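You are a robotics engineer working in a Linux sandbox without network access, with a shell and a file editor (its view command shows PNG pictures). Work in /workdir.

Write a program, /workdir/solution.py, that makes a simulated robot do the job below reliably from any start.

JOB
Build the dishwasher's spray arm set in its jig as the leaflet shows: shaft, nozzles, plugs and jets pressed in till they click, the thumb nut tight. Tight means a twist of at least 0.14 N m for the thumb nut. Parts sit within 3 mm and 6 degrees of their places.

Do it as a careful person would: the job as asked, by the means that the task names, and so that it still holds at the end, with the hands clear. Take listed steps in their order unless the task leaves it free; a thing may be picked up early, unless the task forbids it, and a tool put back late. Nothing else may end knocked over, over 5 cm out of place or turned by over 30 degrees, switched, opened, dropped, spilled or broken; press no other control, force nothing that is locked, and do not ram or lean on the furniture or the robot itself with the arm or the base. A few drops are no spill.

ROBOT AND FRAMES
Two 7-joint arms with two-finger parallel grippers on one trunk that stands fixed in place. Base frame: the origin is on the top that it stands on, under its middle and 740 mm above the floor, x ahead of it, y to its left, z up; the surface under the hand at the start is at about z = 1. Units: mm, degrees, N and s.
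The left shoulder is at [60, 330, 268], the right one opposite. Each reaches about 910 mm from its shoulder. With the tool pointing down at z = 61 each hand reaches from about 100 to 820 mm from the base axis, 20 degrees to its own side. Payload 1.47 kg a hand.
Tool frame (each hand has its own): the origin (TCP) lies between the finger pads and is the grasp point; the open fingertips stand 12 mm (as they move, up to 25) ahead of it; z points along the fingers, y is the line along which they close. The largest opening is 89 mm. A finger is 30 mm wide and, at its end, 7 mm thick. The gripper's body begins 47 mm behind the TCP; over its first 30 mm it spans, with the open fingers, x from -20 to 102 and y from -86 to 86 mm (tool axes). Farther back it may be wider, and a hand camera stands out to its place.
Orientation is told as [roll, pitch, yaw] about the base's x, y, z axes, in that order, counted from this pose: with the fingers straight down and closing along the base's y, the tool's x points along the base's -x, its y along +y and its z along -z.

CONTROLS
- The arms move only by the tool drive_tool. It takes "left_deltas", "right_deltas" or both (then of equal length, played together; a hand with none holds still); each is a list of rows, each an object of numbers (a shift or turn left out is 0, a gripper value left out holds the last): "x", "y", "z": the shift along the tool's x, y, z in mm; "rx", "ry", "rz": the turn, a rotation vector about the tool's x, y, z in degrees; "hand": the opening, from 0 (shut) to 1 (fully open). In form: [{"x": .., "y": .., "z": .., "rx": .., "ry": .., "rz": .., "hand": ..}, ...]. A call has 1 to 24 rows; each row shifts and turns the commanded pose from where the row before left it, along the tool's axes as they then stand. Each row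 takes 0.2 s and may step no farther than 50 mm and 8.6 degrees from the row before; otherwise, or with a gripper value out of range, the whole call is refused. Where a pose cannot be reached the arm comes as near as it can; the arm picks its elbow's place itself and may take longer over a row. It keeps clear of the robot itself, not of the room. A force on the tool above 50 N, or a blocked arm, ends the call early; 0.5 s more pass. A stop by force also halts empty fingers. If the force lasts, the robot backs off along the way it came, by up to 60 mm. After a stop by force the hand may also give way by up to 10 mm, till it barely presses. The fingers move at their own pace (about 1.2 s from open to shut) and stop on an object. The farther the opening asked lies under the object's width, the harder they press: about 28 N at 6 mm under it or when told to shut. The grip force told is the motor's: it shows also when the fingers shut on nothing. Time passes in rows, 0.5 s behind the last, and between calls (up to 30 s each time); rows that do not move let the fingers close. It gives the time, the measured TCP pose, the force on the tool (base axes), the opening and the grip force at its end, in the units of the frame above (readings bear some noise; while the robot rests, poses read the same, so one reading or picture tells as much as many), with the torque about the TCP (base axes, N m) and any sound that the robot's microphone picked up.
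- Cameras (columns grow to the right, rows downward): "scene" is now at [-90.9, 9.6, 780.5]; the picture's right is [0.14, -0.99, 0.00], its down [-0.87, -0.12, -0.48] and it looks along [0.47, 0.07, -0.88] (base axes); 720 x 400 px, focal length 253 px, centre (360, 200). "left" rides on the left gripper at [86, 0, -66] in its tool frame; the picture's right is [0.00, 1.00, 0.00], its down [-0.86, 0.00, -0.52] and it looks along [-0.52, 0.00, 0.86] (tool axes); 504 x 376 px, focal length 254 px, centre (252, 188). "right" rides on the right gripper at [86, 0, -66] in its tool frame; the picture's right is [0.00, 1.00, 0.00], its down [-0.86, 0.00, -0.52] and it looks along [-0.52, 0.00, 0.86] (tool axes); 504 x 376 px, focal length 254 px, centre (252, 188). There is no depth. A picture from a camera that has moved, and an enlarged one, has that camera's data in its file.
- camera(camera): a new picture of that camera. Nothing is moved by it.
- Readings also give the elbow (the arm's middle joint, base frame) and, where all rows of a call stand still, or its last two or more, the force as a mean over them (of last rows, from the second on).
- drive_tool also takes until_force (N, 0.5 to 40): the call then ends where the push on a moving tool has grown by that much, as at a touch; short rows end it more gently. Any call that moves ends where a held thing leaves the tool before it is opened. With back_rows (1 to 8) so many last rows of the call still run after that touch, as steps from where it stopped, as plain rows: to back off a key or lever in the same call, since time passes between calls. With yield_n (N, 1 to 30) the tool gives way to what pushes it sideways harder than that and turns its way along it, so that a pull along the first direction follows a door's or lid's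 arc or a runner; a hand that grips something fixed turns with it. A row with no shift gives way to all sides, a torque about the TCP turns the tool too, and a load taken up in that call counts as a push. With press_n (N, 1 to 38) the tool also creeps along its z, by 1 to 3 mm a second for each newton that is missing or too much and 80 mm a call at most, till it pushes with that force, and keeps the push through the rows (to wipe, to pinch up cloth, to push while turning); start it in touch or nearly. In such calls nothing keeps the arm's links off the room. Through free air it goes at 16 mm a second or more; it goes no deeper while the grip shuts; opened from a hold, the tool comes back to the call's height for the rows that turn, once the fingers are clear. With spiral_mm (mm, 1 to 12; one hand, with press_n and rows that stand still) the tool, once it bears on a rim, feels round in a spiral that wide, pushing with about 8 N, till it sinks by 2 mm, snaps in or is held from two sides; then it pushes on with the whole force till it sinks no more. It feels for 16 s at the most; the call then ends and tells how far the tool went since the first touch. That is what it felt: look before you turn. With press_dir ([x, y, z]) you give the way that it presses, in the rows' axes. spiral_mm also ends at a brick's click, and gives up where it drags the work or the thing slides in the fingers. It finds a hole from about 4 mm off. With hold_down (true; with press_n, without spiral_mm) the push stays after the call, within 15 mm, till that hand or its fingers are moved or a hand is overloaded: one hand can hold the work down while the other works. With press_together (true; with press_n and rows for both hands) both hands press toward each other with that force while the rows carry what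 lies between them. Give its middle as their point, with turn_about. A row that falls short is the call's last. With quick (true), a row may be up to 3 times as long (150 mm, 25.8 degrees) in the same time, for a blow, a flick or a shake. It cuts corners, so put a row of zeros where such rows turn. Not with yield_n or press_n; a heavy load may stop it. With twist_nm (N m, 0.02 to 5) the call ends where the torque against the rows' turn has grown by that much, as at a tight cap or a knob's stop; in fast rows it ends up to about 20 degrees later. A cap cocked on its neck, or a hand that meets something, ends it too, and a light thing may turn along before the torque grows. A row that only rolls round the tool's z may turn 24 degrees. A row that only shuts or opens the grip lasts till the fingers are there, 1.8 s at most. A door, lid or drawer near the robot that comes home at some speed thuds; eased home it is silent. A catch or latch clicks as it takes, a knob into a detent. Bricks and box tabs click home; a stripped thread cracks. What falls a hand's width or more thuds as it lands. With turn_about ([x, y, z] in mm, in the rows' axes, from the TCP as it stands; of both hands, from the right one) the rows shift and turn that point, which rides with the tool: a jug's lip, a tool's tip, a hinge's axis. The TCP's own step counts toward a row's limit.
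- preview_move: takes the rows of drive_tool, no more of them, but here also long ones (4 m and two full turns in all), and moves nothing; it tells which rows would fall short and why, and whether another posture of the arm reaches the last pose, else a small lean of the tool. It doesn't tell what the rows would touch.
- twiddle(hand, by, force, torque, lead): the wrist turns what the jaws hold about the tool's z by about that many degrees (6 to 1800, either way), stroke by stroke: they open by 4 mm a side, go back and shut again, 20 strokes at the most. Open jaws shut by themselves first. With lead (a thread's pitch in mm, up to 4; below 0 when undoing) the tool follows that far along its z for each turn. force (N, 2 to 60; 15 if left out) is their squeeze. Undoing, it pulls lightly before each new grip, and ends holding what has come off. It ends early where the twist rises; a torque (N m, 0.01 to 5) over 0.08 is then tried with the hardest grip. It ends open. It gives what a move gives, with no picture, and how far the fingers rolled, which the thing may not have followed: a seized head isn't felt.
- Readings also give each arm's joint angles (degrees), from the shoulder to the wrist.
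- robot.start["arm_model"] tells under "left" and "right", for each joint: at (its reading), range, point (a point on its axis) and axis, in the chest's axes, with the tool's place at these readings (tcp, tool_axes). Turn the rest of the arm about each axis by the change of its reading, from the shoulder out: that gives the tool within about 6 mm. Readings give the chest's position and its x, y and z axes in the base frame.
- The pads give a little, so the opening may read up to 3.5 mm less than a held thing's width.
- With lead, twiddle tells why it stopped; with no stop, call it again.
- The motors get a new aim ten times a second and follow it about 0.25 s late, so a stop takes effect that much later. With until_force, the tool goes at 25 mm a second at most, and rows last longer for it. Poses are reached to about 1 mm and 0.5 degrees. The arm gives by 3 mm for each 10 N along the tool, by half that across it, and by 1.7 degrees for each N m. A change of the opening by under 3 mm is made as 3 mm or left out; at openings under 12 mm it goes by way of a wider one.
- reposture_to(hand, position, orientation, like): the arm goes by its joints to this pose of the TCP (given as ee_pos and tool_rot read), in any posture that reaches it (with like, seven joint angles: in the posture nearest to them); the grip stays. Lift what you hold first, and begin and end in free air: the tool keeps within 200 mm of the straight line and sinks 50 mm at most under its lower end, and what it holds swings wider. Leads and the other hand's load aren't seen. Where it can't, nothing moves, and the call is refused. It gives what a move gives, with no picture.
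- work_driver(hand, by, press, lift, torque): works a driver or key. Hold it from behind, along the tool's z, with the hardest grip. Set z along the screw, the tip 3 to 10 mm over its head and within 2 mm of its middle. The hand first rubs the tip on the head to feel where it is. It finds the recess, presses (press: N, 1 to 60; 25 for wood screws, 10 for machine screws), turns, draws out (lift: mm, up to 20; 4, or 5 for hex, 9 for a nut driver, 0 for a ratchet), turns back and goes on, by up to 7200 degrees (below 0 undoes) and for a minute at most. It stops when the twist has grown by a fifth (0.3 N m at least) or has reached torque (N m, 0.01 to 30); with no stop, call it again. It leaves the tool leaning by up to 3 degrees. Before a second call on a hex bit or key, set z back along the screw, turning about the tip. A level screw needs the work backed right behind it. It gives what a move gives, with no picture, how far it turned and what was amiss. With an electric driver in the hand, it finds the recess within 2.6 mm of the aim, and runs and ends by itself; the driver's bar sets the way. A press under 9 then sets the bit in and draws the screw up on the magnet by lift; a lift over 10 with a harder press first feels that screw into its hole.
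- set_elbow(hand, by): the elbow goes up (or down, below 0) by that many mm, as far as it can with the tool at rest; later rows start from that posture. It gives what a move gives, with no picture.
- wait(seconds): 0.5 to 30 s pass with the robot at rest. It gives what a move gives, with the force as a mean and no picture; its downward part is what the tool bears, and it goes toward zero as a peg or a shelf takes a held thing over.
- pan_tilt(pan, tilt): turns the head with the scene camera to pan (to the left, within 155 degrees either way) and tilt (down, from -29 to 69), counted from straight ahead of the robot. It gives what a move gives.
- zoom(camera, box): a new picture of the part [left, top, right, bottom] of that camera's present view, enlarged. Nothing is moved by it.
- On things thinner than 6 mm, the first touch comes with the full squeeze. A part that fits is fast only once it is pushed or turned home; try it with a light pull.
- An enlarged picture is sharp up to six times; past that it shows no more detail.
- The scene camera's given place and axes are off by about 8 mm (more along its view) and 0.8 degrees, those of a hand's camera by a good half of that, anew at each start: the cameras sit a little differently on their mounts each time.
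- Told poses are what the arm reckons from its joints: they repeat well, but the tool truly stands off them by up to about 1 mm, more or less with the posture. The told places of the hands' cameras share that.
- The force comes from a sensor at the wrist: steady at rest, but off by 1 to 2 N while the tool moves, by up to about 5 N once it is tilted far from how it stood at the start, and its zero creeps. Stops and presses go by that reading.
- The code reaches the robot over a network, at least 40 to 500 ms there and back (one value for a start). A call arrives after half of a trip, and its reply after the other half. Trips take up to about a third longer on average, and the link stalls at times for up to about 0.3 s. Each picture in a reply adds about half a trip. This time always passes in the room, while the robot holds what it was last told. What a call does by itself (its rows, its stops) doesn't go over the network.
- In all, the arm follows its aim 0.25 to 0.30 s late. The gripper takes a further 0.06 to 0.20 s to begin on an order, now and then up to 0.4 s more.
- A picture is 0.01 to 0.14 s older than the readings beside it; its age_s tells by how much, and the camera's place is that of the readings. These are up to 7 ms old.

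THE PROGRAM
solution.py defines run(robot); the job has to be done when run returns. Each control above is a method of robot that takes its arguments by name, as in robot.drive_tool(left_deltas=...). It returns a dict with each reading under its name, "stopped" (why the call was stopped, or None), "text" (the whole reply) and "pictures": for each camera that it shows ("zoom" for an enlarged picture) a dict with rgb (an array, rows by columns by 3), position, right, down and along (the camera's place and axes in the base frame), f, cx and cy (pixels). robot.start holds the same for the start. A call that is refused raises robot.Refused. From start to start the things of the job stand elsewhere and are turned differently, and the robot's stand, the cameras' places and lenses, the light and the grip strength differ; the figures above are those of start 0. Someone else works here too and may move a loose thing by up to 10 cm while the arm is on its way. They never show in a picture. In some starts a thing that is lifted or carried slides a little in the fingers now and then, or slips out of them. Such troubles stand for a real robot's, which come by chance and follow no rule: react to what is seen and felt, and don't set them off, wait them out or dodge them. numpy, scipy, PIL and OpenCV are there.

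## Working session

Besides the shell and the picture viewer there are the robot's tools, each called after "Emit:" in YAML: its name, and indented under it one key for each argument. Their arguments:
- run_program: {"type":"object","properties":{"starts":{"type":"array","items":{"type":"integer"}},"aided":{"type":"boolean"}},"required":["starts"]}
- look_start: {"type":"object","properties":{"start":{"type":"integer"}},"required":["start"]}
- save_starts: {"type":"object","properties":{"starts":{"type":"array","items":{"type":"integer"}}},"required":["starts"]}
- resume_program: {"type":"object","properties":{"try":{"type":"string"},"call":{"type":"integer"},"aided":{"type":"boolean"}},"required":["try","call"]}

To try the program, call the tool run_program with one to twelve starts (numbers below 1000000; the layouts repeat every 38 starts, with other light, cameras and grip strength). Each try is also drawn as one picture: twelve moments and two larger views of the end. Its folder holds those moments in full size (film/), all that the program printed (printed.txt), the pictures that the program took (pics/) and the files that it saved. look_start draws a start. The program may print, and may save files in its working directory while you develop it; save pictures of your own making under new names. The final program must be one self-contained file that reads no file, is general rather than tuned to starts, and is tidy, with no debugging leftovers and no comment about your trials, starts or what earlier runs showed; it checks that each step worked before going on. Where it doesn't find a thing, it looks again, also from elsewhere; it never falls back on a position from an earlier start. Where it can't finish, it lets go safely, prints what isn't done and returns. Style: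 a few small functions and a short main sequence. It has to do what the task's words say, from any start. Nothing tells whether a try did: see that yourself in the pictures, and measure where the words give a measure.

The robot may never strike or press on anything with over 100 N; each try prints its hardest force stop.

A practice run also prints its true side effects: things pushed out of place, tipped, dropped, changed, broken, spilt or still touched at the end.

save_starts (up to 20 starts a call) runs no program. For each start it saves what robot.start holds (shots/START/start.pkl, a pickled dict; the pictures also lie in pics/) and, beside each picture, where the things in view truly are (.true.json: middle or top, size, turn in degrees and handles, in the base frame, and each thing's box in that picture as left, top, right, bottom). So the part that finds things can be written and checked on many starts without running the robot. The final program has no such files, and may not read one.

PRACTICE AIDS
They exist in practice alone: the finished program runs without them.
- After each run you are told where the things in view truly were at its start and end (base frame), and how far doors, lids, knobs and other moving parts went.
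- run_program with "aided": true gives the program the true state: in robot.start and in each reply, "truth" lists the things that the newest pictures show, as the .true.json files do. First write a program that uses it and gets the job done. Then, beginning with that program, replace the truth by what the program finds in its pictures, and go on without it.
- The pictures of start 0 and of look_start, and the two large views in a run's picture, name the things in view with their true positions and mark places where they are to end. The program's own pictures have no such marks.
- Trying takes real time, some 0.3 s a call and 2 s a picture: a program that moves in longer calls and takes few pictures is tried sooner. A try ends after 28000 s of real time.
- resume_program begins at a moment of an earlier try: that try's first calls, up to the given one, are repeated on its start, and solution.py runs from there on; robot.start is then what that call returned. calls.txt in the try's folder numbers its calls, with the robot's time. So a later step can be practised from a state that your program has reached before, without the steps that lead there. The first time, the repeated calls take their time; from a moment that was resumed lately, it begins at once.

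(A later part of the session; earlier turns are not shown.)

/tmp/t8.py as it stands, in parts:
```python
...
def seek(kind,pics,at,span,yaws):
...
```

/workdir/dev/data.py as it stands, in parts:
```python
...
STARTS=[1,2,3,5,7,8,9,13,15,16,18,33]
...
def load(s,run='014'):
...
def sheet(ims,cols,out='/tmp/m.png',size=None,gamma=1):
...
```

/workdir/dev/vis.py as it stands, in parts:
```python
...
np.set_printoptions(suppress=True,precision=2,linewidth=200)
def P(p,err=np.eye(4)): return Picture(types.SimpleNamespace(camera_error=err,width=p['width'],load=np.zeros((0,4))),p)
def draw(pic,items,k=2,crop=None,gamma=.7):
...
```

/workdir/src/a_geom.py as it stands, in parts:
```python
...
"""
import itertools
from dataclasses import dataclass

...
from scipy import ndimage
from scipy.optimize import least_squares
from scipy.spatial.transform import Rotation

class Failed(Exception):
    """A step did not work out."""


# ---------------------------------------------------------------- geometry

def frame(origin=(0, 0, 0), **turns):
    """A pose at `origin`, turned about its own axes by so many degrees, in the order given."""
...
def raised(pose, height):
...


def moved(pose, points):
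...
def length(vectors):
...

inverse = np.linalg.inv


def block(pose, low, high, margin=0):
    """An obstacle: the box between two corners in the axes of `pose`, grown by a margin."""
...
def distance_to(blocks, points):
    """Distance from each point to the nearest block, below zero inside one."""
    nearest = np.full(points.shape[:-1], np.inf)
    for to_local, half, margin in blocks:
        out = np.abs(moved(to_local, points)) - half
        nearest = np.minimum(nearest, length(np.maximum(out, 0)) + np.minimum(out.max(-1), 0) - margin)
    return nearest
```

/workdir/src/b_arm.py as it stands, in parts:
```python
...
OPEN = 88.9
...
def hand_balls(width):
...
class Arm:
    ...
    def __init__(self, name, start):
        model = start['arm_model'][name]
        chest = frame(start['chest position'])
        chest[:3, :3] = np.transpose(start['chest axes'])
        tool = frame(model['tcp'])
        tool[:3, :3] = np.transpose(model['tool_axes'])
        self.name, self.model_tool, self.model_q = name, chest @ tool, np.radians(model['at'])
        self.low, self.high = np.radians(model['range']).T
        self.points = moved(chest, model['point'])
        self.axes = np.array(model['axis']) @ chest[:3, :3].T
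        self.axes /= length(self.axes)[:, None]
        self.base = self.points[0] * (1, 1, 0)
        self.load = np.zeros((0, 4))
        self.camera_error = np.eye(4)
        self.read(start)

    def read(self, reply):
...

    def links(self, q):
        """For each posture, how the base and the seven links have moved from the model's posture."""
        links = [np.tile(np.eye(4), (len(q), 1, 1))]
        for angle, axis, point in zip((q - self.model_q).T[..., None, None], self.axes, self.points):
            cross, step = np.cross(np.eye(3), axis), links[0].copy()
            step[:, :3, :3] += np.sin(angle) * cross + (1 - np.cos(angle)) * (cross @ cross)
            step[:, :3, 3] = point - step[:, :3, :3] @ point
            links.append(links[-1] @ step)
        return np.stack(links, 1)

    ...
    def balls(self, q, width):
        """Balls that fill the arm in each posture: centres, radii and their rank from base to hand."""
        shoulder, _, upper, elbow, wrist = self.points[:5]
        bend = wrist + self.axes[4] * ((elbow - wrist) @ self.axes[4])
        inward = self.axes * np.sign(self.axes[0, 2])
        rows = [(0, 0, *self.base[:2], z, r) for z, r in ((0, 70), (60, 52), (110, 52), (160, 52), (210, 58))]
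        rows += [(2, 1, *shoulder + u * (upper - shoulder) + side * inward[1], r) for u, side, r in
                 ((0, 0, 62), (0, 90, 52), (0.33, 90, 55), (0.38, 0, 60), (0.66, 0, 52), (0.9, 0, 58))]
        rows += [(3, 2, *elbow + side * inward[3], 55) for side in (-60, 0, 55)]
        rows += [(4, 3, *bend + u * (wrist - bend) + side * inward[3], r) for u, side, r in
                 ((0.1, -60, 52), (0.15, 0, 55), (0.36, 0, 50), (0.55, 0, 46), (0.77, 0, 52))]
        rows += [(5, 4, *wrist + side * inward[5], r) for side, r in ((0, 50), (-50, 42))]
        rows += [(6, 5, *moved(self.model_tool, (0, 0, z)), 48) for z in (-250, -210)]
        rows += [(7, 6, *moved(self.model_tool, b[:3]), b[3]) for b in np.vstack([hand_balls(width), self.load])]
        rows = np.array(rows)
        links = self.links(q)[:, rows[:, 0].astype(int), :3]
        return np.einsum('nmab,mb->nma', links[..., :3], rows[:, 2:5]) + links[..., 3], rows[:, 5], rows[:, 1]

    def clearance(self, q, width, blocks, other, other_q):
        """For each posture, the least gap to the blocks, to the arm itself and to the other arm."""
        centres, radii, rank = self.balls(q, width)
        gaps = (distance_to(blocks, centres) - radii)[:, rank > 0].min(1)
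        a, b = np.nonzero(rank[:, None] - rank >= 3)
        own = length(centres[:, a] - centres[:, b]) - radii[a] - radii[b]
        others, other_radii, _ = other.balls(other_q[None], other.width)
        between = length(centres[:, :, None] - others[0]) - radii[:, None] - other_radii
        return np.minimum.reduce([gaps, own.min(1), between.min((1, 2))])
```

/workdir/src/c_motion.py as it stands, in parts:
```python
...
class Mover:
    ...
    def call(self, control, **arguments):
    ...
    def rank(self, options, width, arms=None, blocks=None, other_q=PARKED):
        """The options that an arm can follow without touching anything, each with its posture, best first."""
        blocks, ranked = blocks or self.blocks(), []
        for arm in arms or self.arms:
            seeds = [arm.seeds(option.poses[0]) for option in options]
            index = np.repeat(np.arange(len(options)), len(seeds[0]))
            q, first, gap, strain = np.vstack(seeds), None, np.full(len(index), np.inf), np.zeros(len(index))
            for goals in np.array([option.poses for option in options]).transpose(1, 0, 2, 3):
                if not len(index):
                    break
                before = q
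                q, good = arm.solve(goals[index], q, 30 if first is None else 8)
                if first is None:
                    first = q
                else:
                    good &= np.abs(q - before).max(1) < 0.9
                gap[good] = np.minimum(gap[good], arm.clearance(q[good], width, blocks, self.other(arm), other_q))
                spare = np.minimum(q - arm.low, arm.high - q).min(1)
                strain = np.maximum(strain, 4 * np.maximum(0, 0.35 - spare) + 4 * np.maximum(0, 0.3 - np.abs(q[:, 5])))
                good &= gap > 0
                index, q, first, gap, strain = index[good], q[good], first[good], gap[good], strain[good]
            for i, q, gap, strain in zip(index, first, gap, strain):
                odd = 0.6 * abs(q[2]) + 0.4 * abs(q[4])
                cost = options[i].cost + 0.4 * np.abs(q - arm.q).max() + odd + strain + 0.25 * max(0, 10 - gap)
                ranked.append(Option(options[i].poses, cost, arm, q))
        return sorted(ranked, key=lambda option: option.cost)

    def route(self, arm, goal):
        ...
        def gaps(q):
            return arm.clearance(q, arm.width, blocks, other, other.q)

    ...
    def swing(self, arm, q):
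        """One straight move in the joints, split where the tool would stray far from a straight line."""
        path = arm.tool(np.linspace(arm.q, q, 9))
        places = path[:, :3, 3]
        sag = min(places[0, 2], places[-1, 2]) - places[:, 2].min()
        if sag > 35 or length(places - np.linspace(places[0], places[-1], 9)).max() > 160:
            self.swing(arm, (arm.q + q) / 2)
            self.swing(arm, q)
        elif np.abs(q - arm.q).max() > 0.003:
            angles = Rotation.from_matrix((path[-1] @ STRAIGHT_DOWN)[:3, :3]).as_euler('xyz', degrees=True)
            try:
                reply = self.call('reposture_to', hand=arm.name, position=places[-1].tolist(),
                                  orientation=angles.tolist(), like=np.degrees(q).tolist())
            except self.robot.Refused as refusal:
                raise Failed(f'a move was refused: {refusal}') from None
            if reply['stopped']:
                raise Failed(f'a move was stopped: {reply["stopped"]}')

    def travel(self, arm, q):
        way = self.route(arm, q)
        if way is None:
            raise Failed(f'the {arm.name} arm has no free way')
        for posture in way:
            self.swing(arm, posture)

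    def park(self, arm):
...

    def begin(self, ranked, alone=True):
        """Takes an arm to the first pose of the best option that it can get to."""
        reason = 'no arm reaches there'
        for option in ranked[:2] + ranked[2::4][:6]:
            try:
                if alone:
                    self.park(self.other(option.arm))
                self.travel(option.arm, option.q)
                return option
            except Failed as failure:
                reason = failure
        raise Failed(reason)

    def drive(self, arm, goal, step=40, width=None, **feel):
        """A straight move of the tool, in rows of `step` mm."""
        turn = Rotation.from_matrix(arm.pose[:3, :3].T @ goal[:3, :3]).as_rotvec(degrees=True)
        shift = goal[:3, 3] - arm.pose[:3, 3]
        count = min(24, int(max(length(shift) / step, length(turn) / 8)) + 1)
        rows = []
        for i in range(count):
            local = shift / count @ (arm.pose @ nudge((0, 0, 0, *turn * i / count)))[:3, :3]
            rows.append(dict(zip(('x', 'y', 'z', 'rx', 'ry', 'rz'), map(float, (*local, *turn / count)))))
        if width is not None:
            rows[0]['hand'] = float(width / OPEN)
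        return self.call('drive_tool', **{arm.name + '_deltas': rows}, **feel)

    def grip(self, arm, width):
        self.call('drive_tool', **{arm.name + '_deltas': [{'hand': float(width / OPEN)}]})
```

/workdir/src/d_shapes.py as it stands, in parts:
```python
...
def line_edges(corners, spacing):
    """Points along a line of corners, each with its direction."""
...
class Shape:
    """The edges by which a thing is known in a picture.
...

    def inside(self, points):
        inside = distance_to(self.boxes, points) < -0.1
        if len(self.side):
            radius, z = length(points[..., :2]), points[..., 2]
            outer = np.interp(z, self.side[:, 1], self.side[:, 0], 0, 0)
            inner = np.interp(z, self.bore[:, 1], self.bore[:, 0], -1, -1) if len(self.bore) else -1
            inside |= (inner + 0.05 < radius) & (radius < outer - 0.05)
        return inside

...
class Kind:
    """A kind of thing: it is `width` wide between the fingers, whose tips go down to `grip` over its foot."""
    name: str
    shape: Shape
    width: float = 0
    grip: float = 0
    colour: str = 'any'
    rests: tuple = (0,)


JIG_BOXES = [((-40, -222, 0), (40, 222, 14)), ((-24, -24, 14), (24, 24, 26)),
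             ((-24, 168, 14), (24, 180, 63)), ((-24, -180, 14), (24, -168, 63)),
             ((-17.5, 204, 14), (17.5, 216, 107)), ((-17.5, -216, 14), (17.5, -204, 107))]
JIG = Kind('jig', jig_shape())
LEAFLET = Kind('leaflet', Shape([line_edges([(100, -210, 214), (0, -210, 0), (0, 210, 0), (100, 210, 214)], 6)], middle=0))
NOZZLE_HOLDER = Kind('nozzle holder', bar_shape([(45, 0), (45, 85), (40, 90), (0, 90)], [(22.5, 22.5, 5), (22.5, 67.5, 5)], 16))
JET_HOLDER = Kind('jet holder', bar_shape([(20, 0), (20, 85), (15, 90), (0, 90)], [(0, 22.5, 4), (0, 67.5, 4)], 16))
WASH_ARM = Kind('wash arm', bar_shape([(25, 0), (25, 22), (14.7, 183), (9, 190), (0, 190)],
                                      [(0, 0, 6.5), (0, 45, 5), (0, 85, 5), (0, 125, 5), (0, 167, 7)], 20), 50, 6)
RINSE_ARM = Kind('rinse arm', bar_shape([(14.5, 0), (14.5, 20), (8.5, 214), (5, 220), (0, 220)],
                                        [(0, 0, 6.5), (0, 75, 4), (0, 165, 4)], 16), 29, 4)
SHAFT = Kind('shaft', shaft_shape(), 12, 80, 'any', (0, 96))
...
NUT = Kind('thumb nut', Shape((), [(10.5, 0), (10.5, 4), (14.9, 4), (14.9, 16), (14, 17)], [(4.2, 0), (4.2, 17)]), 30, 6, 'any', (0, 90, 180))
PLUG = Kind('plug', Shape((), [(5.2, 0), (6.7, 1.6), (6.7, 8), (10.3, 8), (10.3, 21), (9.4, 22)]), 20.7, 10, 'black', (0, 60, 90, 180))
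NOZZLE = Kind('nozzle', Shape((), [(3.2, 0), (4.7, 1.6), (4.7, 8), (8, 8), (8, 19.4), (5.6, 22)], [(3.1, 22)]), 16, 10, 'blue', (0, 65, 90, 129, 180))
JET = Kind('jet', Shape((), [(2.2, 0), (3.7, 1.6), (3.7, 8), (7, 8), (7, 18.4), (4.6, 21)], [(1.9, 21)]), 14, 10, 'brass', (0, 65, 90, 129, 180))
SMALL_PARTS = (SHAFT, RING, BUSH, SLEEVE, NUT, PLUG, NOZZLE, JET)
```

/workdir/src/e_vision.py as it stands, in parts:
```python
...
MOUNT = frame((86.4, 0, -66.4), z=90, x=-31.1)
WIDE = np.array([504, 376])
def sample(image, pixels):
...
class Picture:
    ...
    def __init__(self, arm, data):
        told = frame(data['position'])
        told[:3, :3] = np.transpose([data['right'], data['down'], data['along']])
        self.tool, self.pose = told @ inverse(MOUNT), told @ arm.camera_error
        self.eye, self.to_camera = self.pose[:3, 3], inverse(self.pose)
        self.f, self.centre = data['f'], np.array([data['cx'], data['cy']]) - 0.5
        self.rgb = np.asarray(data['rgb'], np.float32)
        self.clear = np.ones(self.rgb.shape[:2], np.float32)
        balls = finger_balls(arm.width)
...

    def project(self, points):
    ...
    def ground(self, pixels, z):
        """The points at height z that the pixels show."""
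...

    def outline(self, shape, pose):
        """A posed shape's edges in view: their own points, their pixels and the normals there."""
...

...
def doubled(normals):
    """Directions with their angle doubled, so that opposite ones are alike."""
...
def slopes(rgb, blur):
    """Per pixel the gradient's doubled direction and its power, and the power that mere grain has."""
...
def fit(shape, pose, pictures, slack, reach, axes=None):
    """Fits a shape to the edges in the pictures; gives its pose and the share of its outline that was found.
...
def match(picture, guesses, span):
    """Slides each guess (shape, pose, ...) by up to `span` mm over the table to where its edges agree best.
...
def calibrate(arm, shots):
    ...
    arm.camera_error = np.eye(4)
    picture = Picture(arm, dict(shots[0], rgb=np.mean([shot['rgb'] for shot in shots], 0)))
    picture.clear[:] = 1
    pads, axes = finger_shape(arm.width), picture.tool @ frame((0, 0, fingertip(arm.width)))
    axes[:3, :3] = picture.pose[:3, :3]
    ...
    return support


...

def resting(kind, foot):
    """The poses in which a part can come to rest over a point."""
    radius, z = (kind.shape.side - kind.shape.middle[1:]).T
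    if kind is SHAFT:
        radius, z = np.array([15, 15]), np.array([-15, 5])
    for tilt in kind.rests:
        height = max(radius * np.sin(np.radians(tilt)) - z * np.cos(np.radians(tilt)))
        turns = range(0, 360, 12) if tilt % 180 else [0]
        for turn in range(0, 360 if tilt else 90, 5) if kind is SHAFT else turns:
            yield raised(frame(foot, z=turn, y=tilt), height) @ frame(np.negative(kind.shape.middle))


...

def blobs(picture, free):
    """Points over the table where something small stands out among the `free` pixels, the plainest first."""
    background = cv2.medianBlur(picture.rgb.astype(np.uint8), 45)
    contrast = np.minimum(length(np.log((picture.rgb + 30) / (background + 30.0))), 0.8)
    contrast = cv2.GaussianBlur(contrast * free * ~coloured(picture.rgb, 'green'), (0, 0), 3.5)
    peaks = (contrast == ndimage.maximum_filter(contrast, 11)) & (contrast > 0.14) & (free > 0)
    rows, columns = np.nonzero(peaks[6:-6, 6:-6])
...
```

View /tmp/m.png

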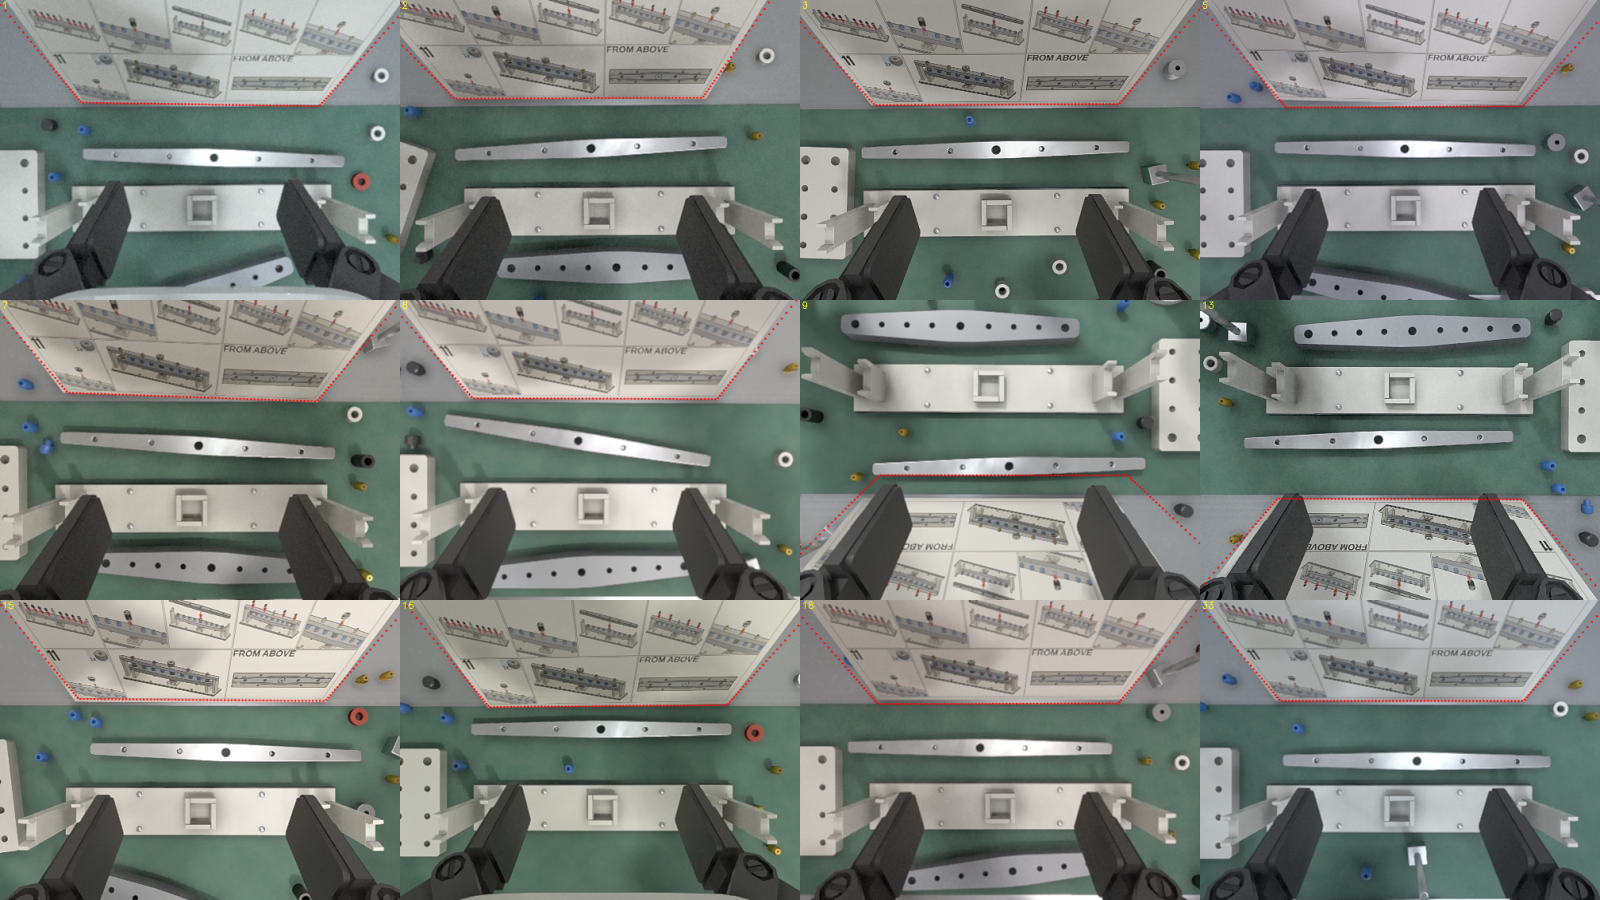

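```bash
cd /workdir && python3 - <<'E'
def sub(f,*pairs):
    s=open(f).read()
    for a,b in zip(pairs[::2],pairs[1::2]):
        assert s.count(a)==1,(f,a,s.count(a)); s=s.replace(a,b)
    open(f,'w').write(s)
open('dev/ed.py','w').write('''def sub(f,*pairs):
    import glob
    f=glob.glob('/workdir/src/'+f+'*')[0] if '/' not in f else f
    s=open(f).read()
    for a,b in zip(pairs[::2],pairs[1::2]):
        assert s.count(a)==1,(f,a,s.count(a)); s=s.replace(a,b)
    open(f,'w').write(s)
def fn(f,name,new):
    """replace a def/class by name"""
    import glob,ast
    f=glob.glob('/workdir/src/'+f+'*')[0];s=open(f).read();L=s.split('\\n')
    n=[n for n in ast.walk(ast.parse(s)) if getattr(n,'name',None)==name and hasattr(n,'body')];assert len(n)==1,(name,len(n));n=n[0]
    a=min([n.lineno]+[d.lineno for d in n.decorator_list]);b=n.end_lineno
    if not new.strip():
        while b<len(L) and not L[b].strip(): b+=1
    L[a-1:b]=new.strip('\\n').split('\\n') if new.strip() else []
    open(f,'w').write('\\n'.join(L))
''')
sub('src/a_geom.py','from scipy.optimize import least_squares\n','',
'''    """A step did not work out."""
''','''    """A step did not work out."""


class NoWay(Failed):
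    """An arm cannot get to where it should go."""
''',
'''inverse = np.linalg.inv
''','''def angle_between(a, b):
    return np.degrees(np.arctan2(length(np.cross(a[:3], b[:3])), np.dot(a[:3], b[:3])))


def tilt_of(pose):
    return angle_between(pose[:, 2], (0, 0, 1))


def difference(a, b):
    """How unlike two poses are: mm and degrees added up."""
    return length(a[:3, 3] - b[:3, 3]) + np.degrees(length(cv2.Rodrigues(a[:3, :3].T @ b[:3, :3])[0].ravel()))


inverse = np.linalg.inv
''',
'''    return nearest
''','''    return nearest


def hidden(blocks, eye, points):
    """Which points lie in or behind a block, seen from the eye."""
    behind = False
    for to_local, half, margin in blocks:
        start = moved(to_local, eye)
        way = moved(to_local, points) - start + 1e-9
        a, b = (-half - margin - start) / way, (half + margin - start) / way
        behind |= np.maximum(np.minimum(a, b).max(-1), 0) < np.minimum(np.maximum(a, b).min(-1), 1)
    return behind
''')
sub('src/b_arm.py','''        self.load = np.zeros((0, 4))
''','''        self.held, self.hold, self.load = None, None, []
''','''np.vstack([hand_balls(width), self.load])''','''[*hand_balls(width), *self.load]''',
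'''    def links(self, q):''','''    def carry(self, part):
        """Notes the part, or None, as held the way that it now lies between the fingers."""
        self.held, self.load = part, []
        if part:
            self.hold = inverse(self.pose) @ part.pose
            for low, high in part.kind.shape.bulk:
                grid = [np.linspace(a, b, int((b - a) / 40) + 2) for a, b in zip(low, high)]
                self.load += [(*moved(self.hold, point), 0) for point in itertools.product(*grid)]

    def links(self, q):''',
'''    def clearance(self, q, width, blocks, other, other_q):''','''    def clearance(self, q, width, blocks, other, other_q, with_load=False):''',
'''[:, rank > 0].min(1)''','''[:, (rank > 0) & ((radii > 0) | with_load)].min(1)''')
sub('src/c_motion.py','''blocks, other, other.q)''','''blocks, other, other.q, with_load=True)''',
'''raise Failed(f'a move was refused''','''raise NoWay(f'a move was refused''',
'''raise Failed(f'the {arm.name} arm has no''','''raise NoWay(f'the {arm.name} arm has no''',
'''    def begin(self, ranked, alone=True):''','''    def begin(self, ranked, width=None):''',
'''                if alone:
                    self.park(self.other(option.arm))
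''','''                self.park(self.other(option.arm))
                if width is not None:
                    self.grip(option.arm, width)
''','''            except Failed as failure:
                reason = failure
        raise Failed(reason)''','''            except NoWay as failure:
                reason = failure
        raise NoWay(reason)''',
'''step=40, width=None, **feel''','''step=30, **feel''',
'''        if width is not None:
            rows[0]['hand'] = float(width / OPEN)
        return self.call('drive_tool', **{arm.name + '_deltas': rows}, **feel)
''','''        return self.play(arm, rows, **feel)
''','''        self.call('drive_tool', **{arm.name + '_deltas': [{'hand': float(width / OPEN)}]})
''','''        if abs(arm.width - width) > 1.5:
            self.play(arm, [{'hand': float(width / OPEN)}])

    def play(self, arm, rows, **feel):
        return self.call('drive_tool', **{arm.name + '_deltas': rows}, **feel)
''',
'''        for arm in arms or self.arms:
''','''        for arm in (arms or self.arms) if options else ():
''')
sub('src/d_shapes.py',
'''Shape([line_edges([(100, -210, 214), (0, -210, 0), (0, 210, 0), (100, 210, 214)], 6)], middle=0))''',
'''Shape([line_edges([(0, -210, 236), (0, -210, 0), (0, 210, 0), (0, 210, 236)], 6)],
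                                middle=0, bulk=[((-3, -214, 0), (200, 214, 302))]))''',
'''    rests: tuple = (0,)
''','''    rests: tuple = (0,)

    @property
    def symmetry(self):
        """The least turn about its axis that makes no difference."""
        return 180 if not len(self.shape.side) else 90 if self.shape.boxes else 1
''','''    def inside(self, points):''','''    def underside(self, tilt):
        """How far its lowest point is above its origin when it is tilted about its y axis."""
        return (self.edges[:, :3] @ frame(y=tilt)[2, :3]).min(initial=0)

    def inside(self, points):''',
"20.7, 10, 'black'","20.7, 11, 'black'","16, 10, 'blue'","16, 10.5, 'blue'","14, 10, 'brass'","14, 10.5, 'brass'","20), 50, 6)","20), 50, 9)")
sub('src/e_vision.py',
'''        self.tool, self.pose = told @ inverse(MOUNT), told @ arm.camera_error
''','''        told[:3, 3] += (arm.pose - told @ inverse(MOUNT))[:3, 3]
        self.tool, self.pose = told @ inverse(MOUNT), told @ arm.camera_error
''',
'''    def outline(self, shape, pose):''','''    def masked(self, blocks, z):
        """The same picture, less those places at height z that the blocks hide."""
        other = copy.copy(self)
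        pixels = np.mgrid[1.5:WIDE[0]:4, 1.5:WIDE[1]:4].T
        behind = hidden(blocks, self.eye, self.ground(pixels, z)).astype(np.float32)
        other.clear = self.clear * (cv2.resize(behind, WIDE) < 0.5)
        return other

    def unmasked(self):
        """The same picture, with the fingers left in."""
        other = copy.copy(self)
        other.clear = np.ones_like(self.clear)
        return other

    def outline(self, shape, pose):''',
'''for shot in shots], 0)))
    picture.clear[:] = 1
''','''for shot in shots], 0))).unmasked()
''',
'''    radius, z = (kind.shape.side - kind.shape.middle[1:]).T
    if kind is SHAFT:
        radius, z = np.array([15, 15]), np.array([-15, 5])
    for tilt in kind.rests:
        height = max(radius * np.sin(np.radians(tilt)) - z * np.cos(np.radians(tilt)))
''','''    for tilt in kind.rests:
''','''            yield raised(frame(foot, z=turn, y=tilt), height) @ frame(np.negative(kind.shape.middle))
''','''            yield rest_pose(kind, foot, turn, tilt)
''','''def resting(kind, foot):''','''def rest_pose(kind, foot, turn, tilt):
    """The pose of a part that rests, turned and tilted like this, with its middle over a point."""
    pose = frame(foot, z=turn, y=tilt)
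    pose[:2, 3] -= (pose[:3, :3] @ kind.shape.middle)[:2]
    return raised(pose, -kind.shape.underside(tilt))


def resting(kind, foot):''',
'''def blobs(picture, free):
    """Points over the table where something small stands out among the `free` pixels, the plainest first."""
''','''def seek(shape, pictures, guess, span, turns):
    """Finds a long thing within `span` mm of a guess, turned by one of the angles; gives pose and support."""
    guesses = [(shape, frame(guess[:3, 3], z=turn) @ frame(-guess[:3, 3]) @ guess) for turn in turns]
    around = guess[:3, 3] + [(0, 0, 10), (0, 60, 10), (0, -60, 10)]
    matches = [match(picture, guesses, span)[0] for picture in pictures if sample(picture.clear, picture.project(around)).any()]
    matches.sort(key=lambda result: -result[0])
    fits = [fit(shape, pose, pictures, (5, 5, 0, 0, 0, 3), 4) for _, _, pose in matches[:3]]
    pose = max(fits, key=lambda result: result[1], default=(guess, 0))[0]
    return pose, max(fit(shape, pose, [picture], (3, 3, 0, 0, 0, 1), 4)[1] for picture in pictures)


def blobs(picture):
    """Points over the table where something small stands out in the clear, the plainest first."""
''','contrast * free * ~','contrast * picture.clear * ~','(free > 0)','(picture.clear > 0)')
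sub('src/a_geom.py','import itertools\n','import copy\nimport itertools\n')
E
cat > /tmp/t9.py <<'E'
import sys,time;sys.path.insert(0,'dev')
from vis import *
C=pickle.load(open('dev/cal.pkl','rb'));OUT=pickle.load(open('dev/plates.pkl','rb'));I=np.eye(4);FAR=2000
SM=('arm shaft','wash nozzle','thumb nut','rinse jet','bearing bush','flush plug','spacer sleeve','seal ring')
ims=[]
for s in STARTS:
    d=load(s);t0=time.time();pics=[P(p,C[s,p['cam']]) for p in d['pics'][:7]];R=OUT[s];J=R['jig']
    R['leaflet'],sc=seek(LEAFLET.shape,pics,J@frame((215,0,0),y=25),50,range(-6,7))
    B=[block(R[k.name],*b,5) for k in (JIG,LEAFLET,NOZZLE_HOLDER,JET_HOLDER,WASH_ARM,RINSE_ARM) for b in k.shape.bulk]
    B+=[block(J,(-2000,585,0),(2000,2000,2000)),block(J,(375,-2000,0),(2000,2000,2000)),block(J,(-2000,-2000,0),(400,-468,30)),block(I,(-110,-50,0),(70,50,105)),block(I,(-2000,-2000,0),(0,2000,30))]+[block(frame((60,y,0)),(-50,-50,0),(50,50,300)) for y in(330,-330)]
    T=[]
    for p in d['pics']:
        for t in p['truth']:
            if t['name'] in SM and not any(length(np.array(t['centre'])-u['centre'])<5 for u in T): T.append(t)
    n=np.zeros(len(T),int);F=0
    for pic in pics[1:]:
        m=pic.masked(B,10);b=blobs(m);im=(pic.rgb*(.5+.5*m.clear[...,None])).astype('u1')
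        for x in b:
            D=length(np.array([t['centre'][:2] for t in T])-x[:2]);ok=D.min()<13;n[D<13]+=1;F+=not ok
            cv2.circle(im,pic.project(x).astype(int),12,(0,255,0) if ok else (255,0,0),1)
        if s in(3,13): ims.append(im)
    print(s,'leaf',(R['leaflet']-J)[:2,3].round(),round(sc,2),len(T),'false',F,'missed',[(t['name'],t['centre'][:2]) for t,k in zip(T,n) if not k],round(time.time()-t0))
sheet(ims,3,gamma=.8)
E
sed -i "s/load=np.zeros((0,4))/pose=p['tool']/" dev/vis.py; python3 /tmp/t9.py
```

```text
1 leaf [180.  -1.] 0.75 19 false 53 missed [('spacer sleeve', [556.0, -227.0]), ('arm shaft', [106.0, -102.0]), ('rinse jet', [319.0, -40.0])] 2
2 leaf [187.  33.] 0.77 19 false 61 missed [('arm shaft', [133.0, 209.0]), ('flush plug', [69.0, 542.0])] 2
3 leaf [175.   6.] 0.91 14 false 64 missed [] 2
5 leaf [177.   8.] 0.86 18 false 64 missed [] 2
7 leaf [189.   1.] 0.73 15 false 82 missed [] 2
8 leaf [182.  -1.] 0.98 18 false 62 missed [] 2
9 leaf [174.  -1.] 0.96 18 false 51 missed [('arm shaft', [514.0, -229.0])] 2
13 leaf [182.   1.] 0.97 18 false 82 missed [('bearing bush', [416.0, -406.0])] 2
15 leaf [183.  -1.] 0.84 18 false 71 missed [('bearing bush', [106.0, -261.0])] 2
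16 leaf [175. -11.] 0.98 18 false 66 missed [('arm shaft', [189.0, -475.0])] 2
18 leaf [184.  -0.] 0.87 19 false 69 missed [('arm shaft', [591.0, -91.0]), ('wash nozzle', [128.0, 135.0])] 2
33 leaf [182.   0.] 0.8 18 false 67 missed [] 2
```

View /tmp/m.png

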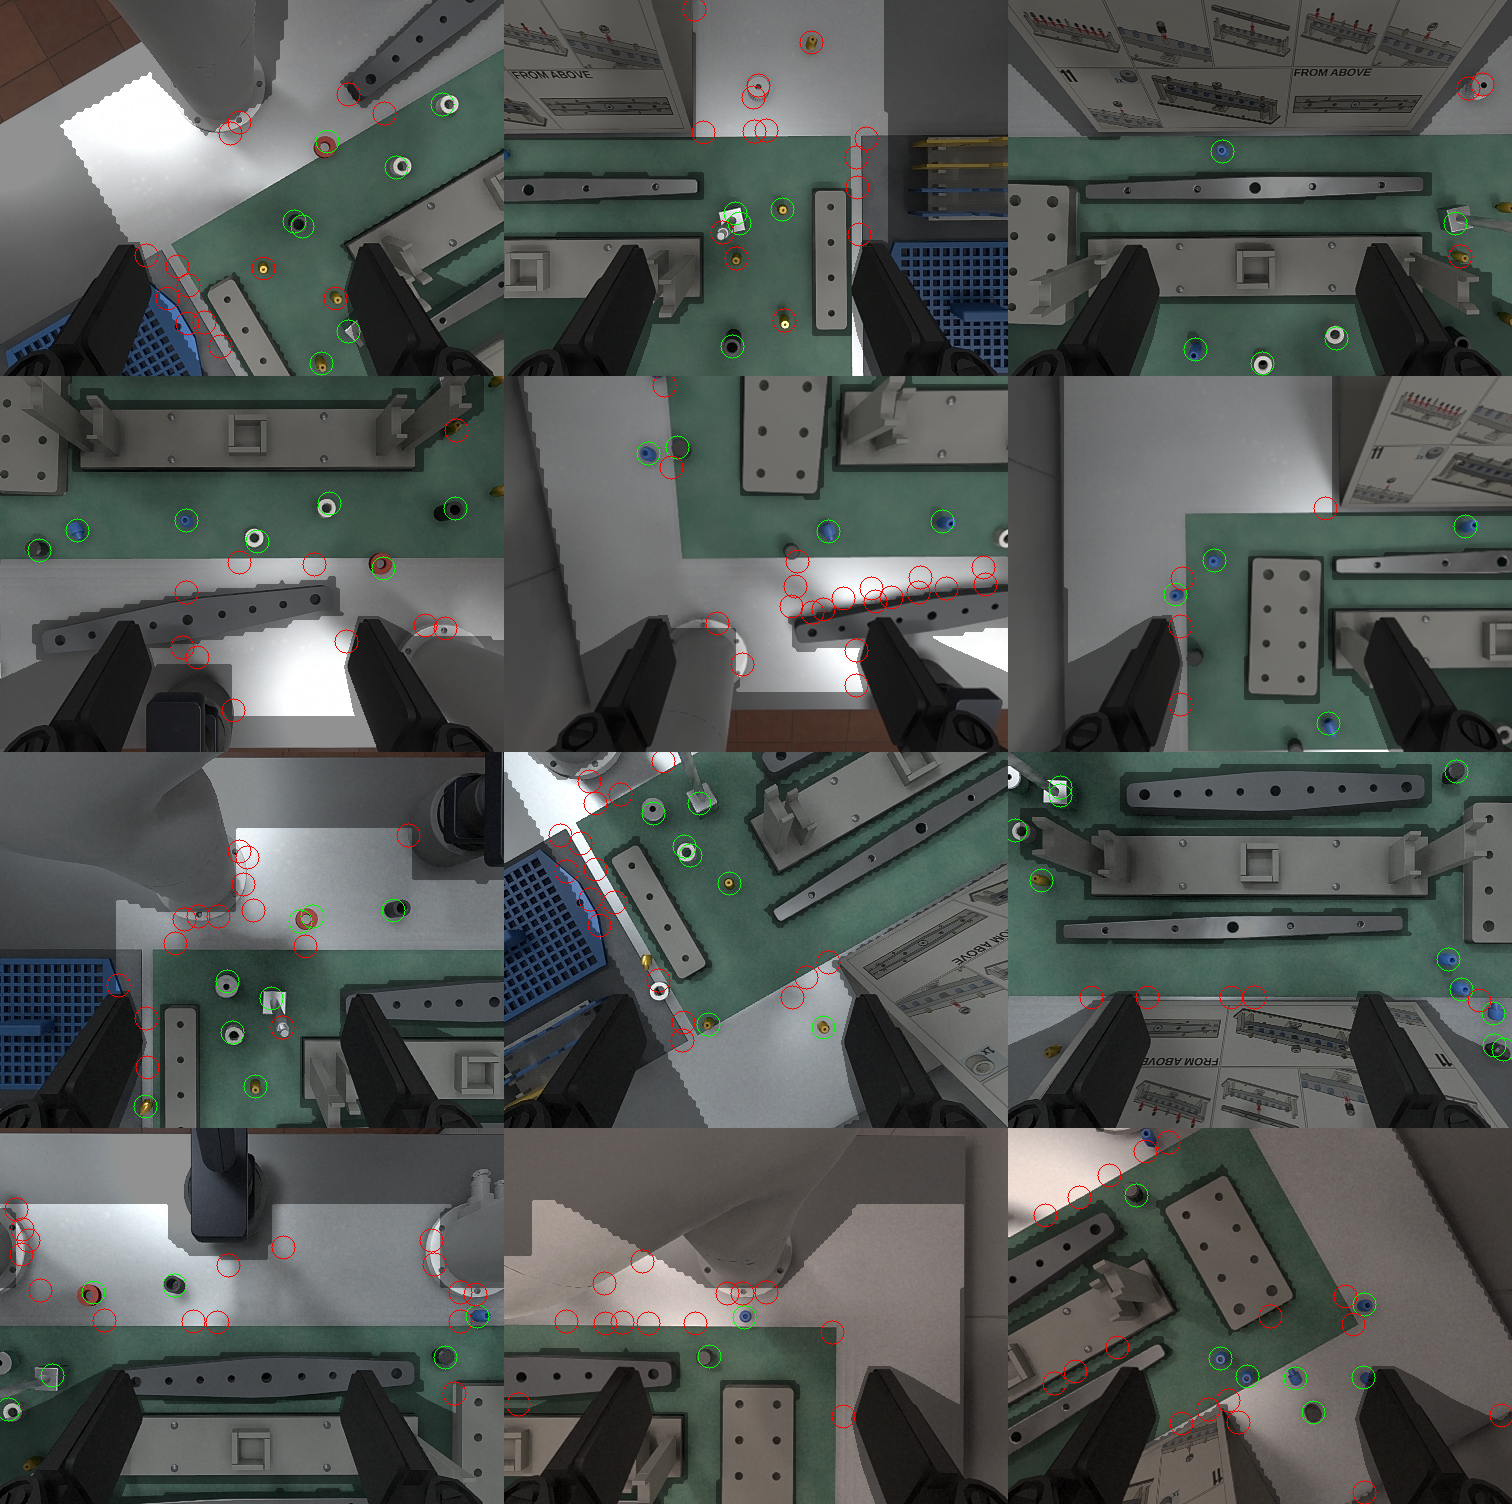

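```bash
cd /workdir && python3 - <<'E'
import sys;sys.path.insert(0,'dev')
from ed import *
fn('e_','blobs','''
def blobs(picture):
    """Points over the table where something small has edges on all sides, the plainest first."""
    field = picture.slopes[..., :2] / (picture.slopes[..., 2:] + 2 * picture.grain)
    pixels, sides = np.mgrid[:WIDE[0], :WIDE[1]].T, []
    scale = picture.scale(picture.ground(pixels, 12))[..., None]
    for angle in np.radians(range(0, 360, 30)):
        way = np.array([np.cos(angle), np.sin(angle)])
        edge = cv2.GaussianBlur(np.maximum(field @ doubled(way[None])[0], 0) ** 2, (0, 0), 1.4)
        sides.append(np.max([sample(edge, pixels + radius * scale * way) for radius in range(5, 20, 2)], 0))
    closed = cv2.GaussianBlur(np.sort(sides, 0)[:5].mean(0), (0, 0), 2) * picture.clear
    rows, columns = np.nonzero((closed == ndimage.maximum_filter(closed, 13)) & (closed > 0.08))
    order = np.argsort(-closed[rows, columns])
    picture.dbg = closed[rows, columns][order]
    return picture.ground(np.transpose([columns, rows])[order], 12)
''')
sub('/tmp/t9.py','for x in b:','for x,v in zip(b,m.dbg):','n[D<13]+=1;F+=not ok','n[D<13]=np.maximum(n[D<13],v);F+=not ok;cv2.putText(im,f"{100*v:.0f}",pic.project(x).astype(int)+10,0,.4,(255,255,0))','np.zeros(len(T),int)','np.zeros(len(T))',"t['centre'][:2]) for t,k in zip(T,n) if not k","t['centre'][:2],float(round(k,2))) for t,k in zip(T,n) if k<.17",'s in(3,13)','s in(16,13)')
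E
python3 /tmp/t9.py
```

```text
1 leaf [180.  -1.] 0.75 19 false 8 missed [('arm shaft', [106.0, -102.0], 0.0), ('rinse jet', [319.0, -40.0], 0.0)] 5
2 leaf [187.  33.] 0.77 19 false 10 missed [('arm shaft', [133.0, 209.0], 0.11), ('flush plug', [69.0, 542.0], 0.0)] 5
3 leaf [175.   6.] 0.91 14 false 24 missed [] 5
5 leaf [177.   8.] 0.86 18 false 6 missed [] 5
7 leaf [189.   1.] 0.73 15 false 18 missed [('arm shaft', [641.0, -369.0], 0.08)] 5
8 leaf [182.  -1.] 0.98 18 false 11 missed [] 5
9 leaf [174.  -1.] 0.96 18 false 18 missed [] 5
13 leaf [182.   1.] 0.97 18 false 10 missed [('wash nozzle', [560.0, 427.0], 0.13), ('rinse jet', [374.0, -403.0], 0.16)] 4
15 leaf [183.  -1.] 0.84 18 false 20 missed [] 4
16 leaf [175. -11.] 0.98 18 false 12 missed [('arm shaft', [189.0, -475.0], 0.0)] 5
18 leaf [184.  -0.] 0.87 19 false 8 missed [('arm shaft', [591.0, -91.0], 0.12), ('wash nozzle', [128.0, 135.0], 0.0)] 5
33 leaf [182.   0.] 0.8 18 false 13 missed [] 5
```

View /tmp/m.png

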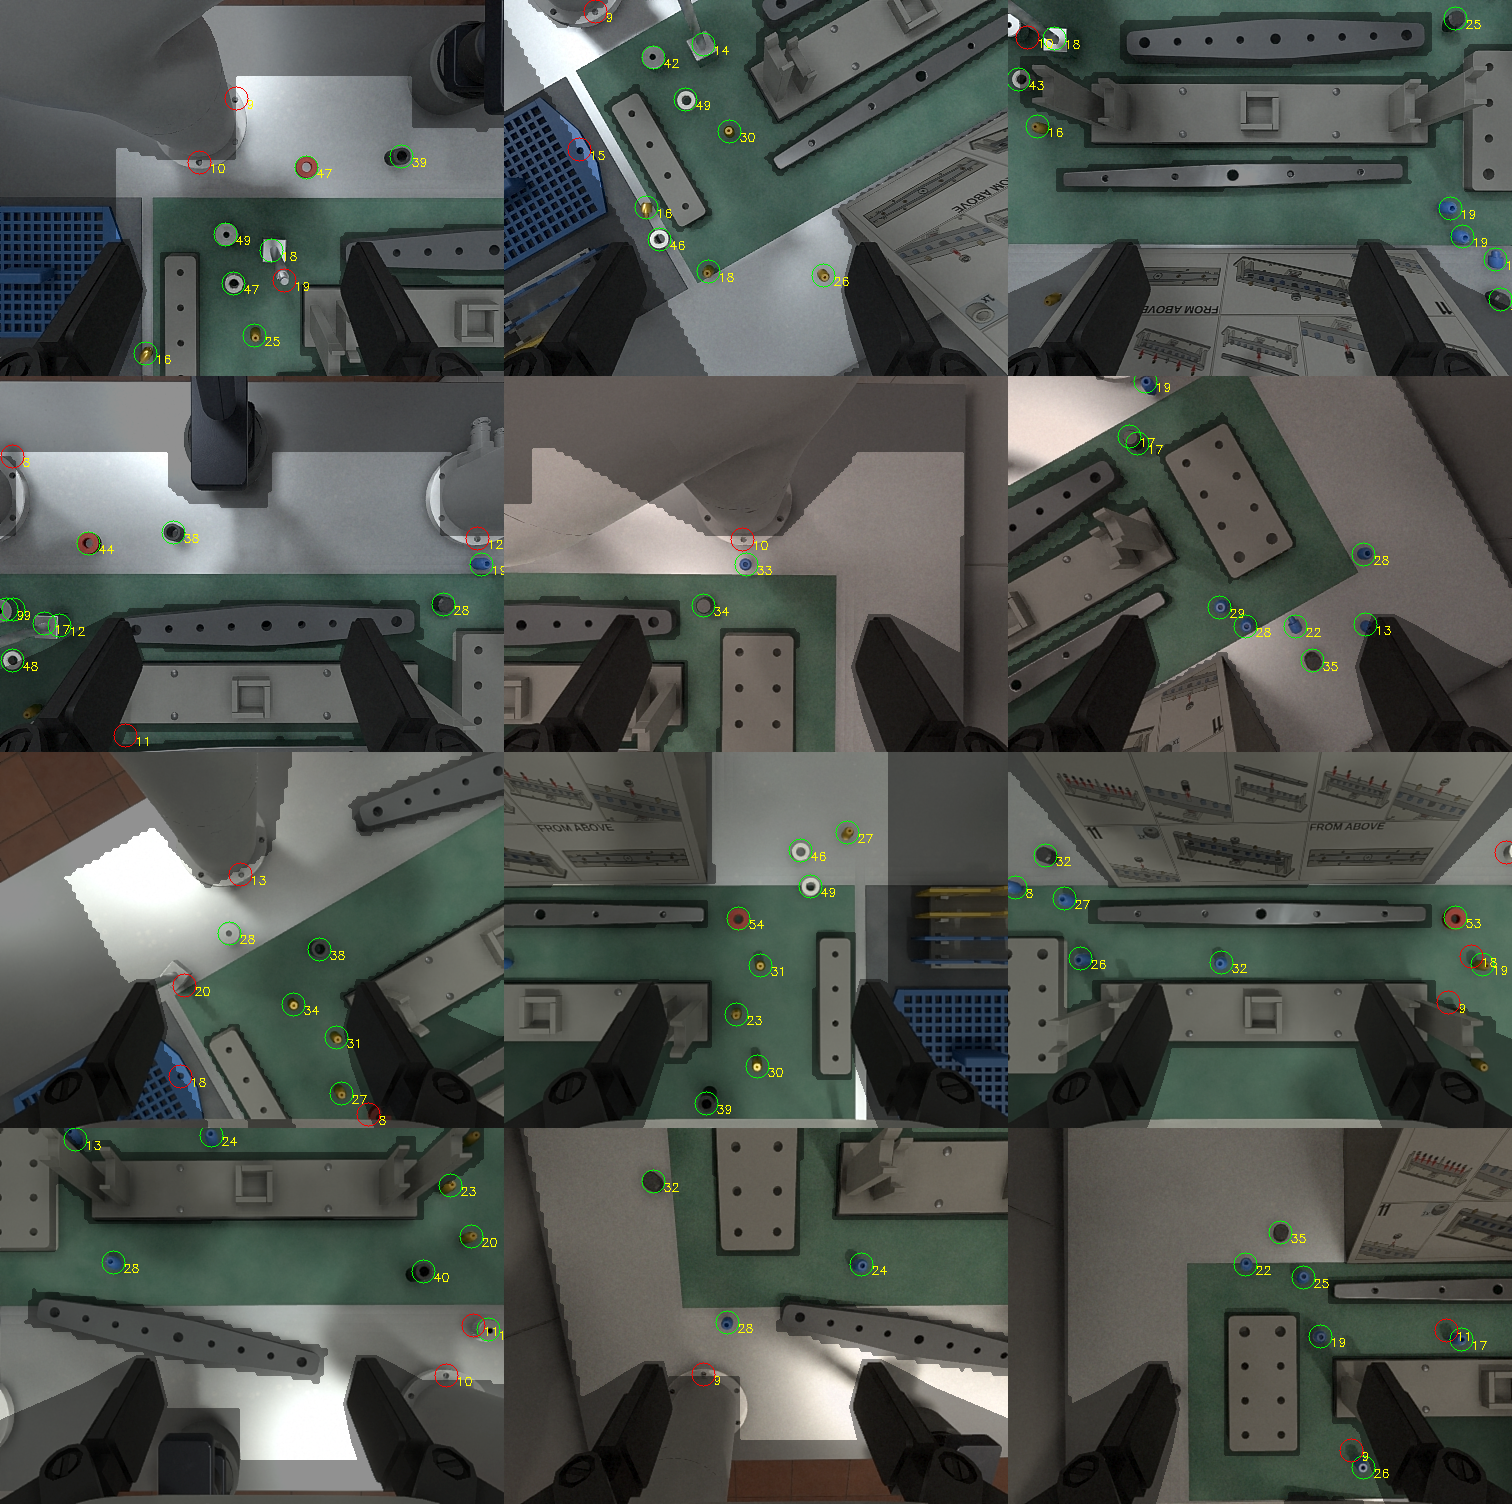

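```bash
cd /workdir && cat > /tmp/t10.py <<'E'
import sys,time;sys.path.insert(0,'dev')
from vis import *
C=pickle.load(open('dev/cal.pkl','rb'));OUT=pickle.load(open('dev/plates.pkl','rb'));I=np.eye(4);FAR=2000
res={}
for s in STARTS:
    d=load(s);t0=time.time();pics=[P(p,C[s,p['cam']]) for p in d['pics'][:7]];R=OUT[s];J=R['jig']
    R['leaflet'],sc=seek(LEAFLET.shape,pics,J@frame((215,0,0),y=25),50,range(-6,7))
    B=[block(R[k.name],*b,3) for k in (JIG,LEAFLET) for b in k.shape.bulk]
    B+=[block(J,(-2000,585,0),(2000,2000,2000)),block(J,(375,-2000,0),(2000,2000,2000)),block(J,(-2000,-2000,0),(400,-468,30)),block(I,(-110,-50,0),(70,50,105)),block(I,(-2000,-2000,0),(0,2000,30))]+[block(frame((60,y,0)),(-50,-50,0),(50,50,300)) for y in(330,-330)]
    for pic in pics[1:]:
        m=pic.masked(B,18);c=pic.ground(WIDE/2,2)
        for k,y0 in((WASH_ARM,0),(RINSE_ARM,0),(NOZZLE_HOLDER,90),(JET_HOLDER,90)):
            ag,_,T=match(m,[(k.shape,frame(c,z=y0+y)) for y in np.arange(-30,31,1.5)],300)[0]
            T,sc=fit(k.shape,T,[m],(5,5,2,0,0,3),4)
            res.setdefault(k.name,[]).append((s,ag,sc,length((T-R[k.name])[:2,3])))
    print(s,round(time.time()-t0),end='; ')
pickle.dump(OUT,open('dev/plates.pkl','wb'))
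for k,r in res.items():
    r=np.array(r);g=r[:,3]<8;print('\n',k,'best true per start',[tuple(r[g&(r[:,0]==s)][:,1:3][r[g&(r[:,0]==s)][:,1].argmax()].round(2).tolist()) if (g&(r[:,0]==s)).any() else None for s in STARTS])
    f=r[~g];print(f[np.argsort(-f[:,1]*f[:,2])[:6]].round(2).tolist())
E
python3 /tmp/t10.py
```

```text
1 31; 2 31; 3 32; 5 29; 7 33; 8 33; 9 32; 13 34; 15 31; 16 29; 18 31; 33 32; 
 wash arm best true per start [(0.81, 0.83), (0.89, 0.88), (0.69, 0.88), (0.88, 0.85), (0.91, 0.83), (0.91, 0.8), (0.88, 0.83), (0.9, 0.93), (0.81, 0.89), (0.81, 0.86), (0.88, 0.81), (0.77, 0.8)]
[[3.0, 0.44, 0.27, 322.57], [16.0, 0.48, 0.24, 355.29], [5.0, 0.45, 0.25, 258.5], [3.0, 0.37, 0.28, 349.04], [15.0, 0.47, 0.2, 214.01], [16.0, 0.34, 0.27, 352.83]]

 rinse arm best true per start [(0.83, 0.83), (0.78, 0.83), (0.83, 0.84), (0.82, 0.86), (0.81, 0.81), (0.87, 0.79), (0.86, 0.81), (0.88, 0.87), (0.84, 0.85), (0.86, 0.83), (0.85, 0.83), (0.85, 0.84)]
[[13.0, 0.41, 0.53, 150.72], [8.0, 0.46, 0.42, 311.19], [7.0, 0.54, 0.34, 155.77], [1.0, 0.37, 0.46, 99.12], [1.0, 0.34, 0.48, 39.99], [18.0, 0.53, 0.3, 156.39]]

 nozzle holder best true per start [(0.81, 0.69), (0.79, 0.69), (0.8, 0.7), (0.78, 0.7), (0.81, 0.7), (0.83, 0.71), (0.79, 0.74), (0.8, 0.7), (0.81, 0.7), (0.78, 0.71), (0.82, 0.67), (0.8, 0.7)]
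[[8.0, 0.44, 0.46, 731.48], [9.0, 0.31, 0.6, 735.39], [33.0, 0.36, 0.52, 738.52], [2.0, 0.34, 0.52, 760.22], [5.0, 0.32, 0.56, 731.41], [16.0, 0.39, 0.45, 737.47]]

 jet holder best true per start [(0.8, 0.89), (0.81, 0.89), (0.8, 0.88), (0.8, 0.9), (0.81, 0.9), (0.82, 0.86), (0.81, 0.87), (0.8, 0.87), (0.8, 0.82), (0.71, 0.84), (0.79, 0.86), (0.8, 0.84)]
[[7.0, 0.57, 0.89, 8.7], [8.0, 0.58, 0.53, 734.82], [9.0, 0.56, 0.53, 686.36], [1.0, 0.58, 0.51, 736.87], [33.0, 0.57, 0.51, 738.86], [7.0, 0.55, 0.52, 735.65]]
```

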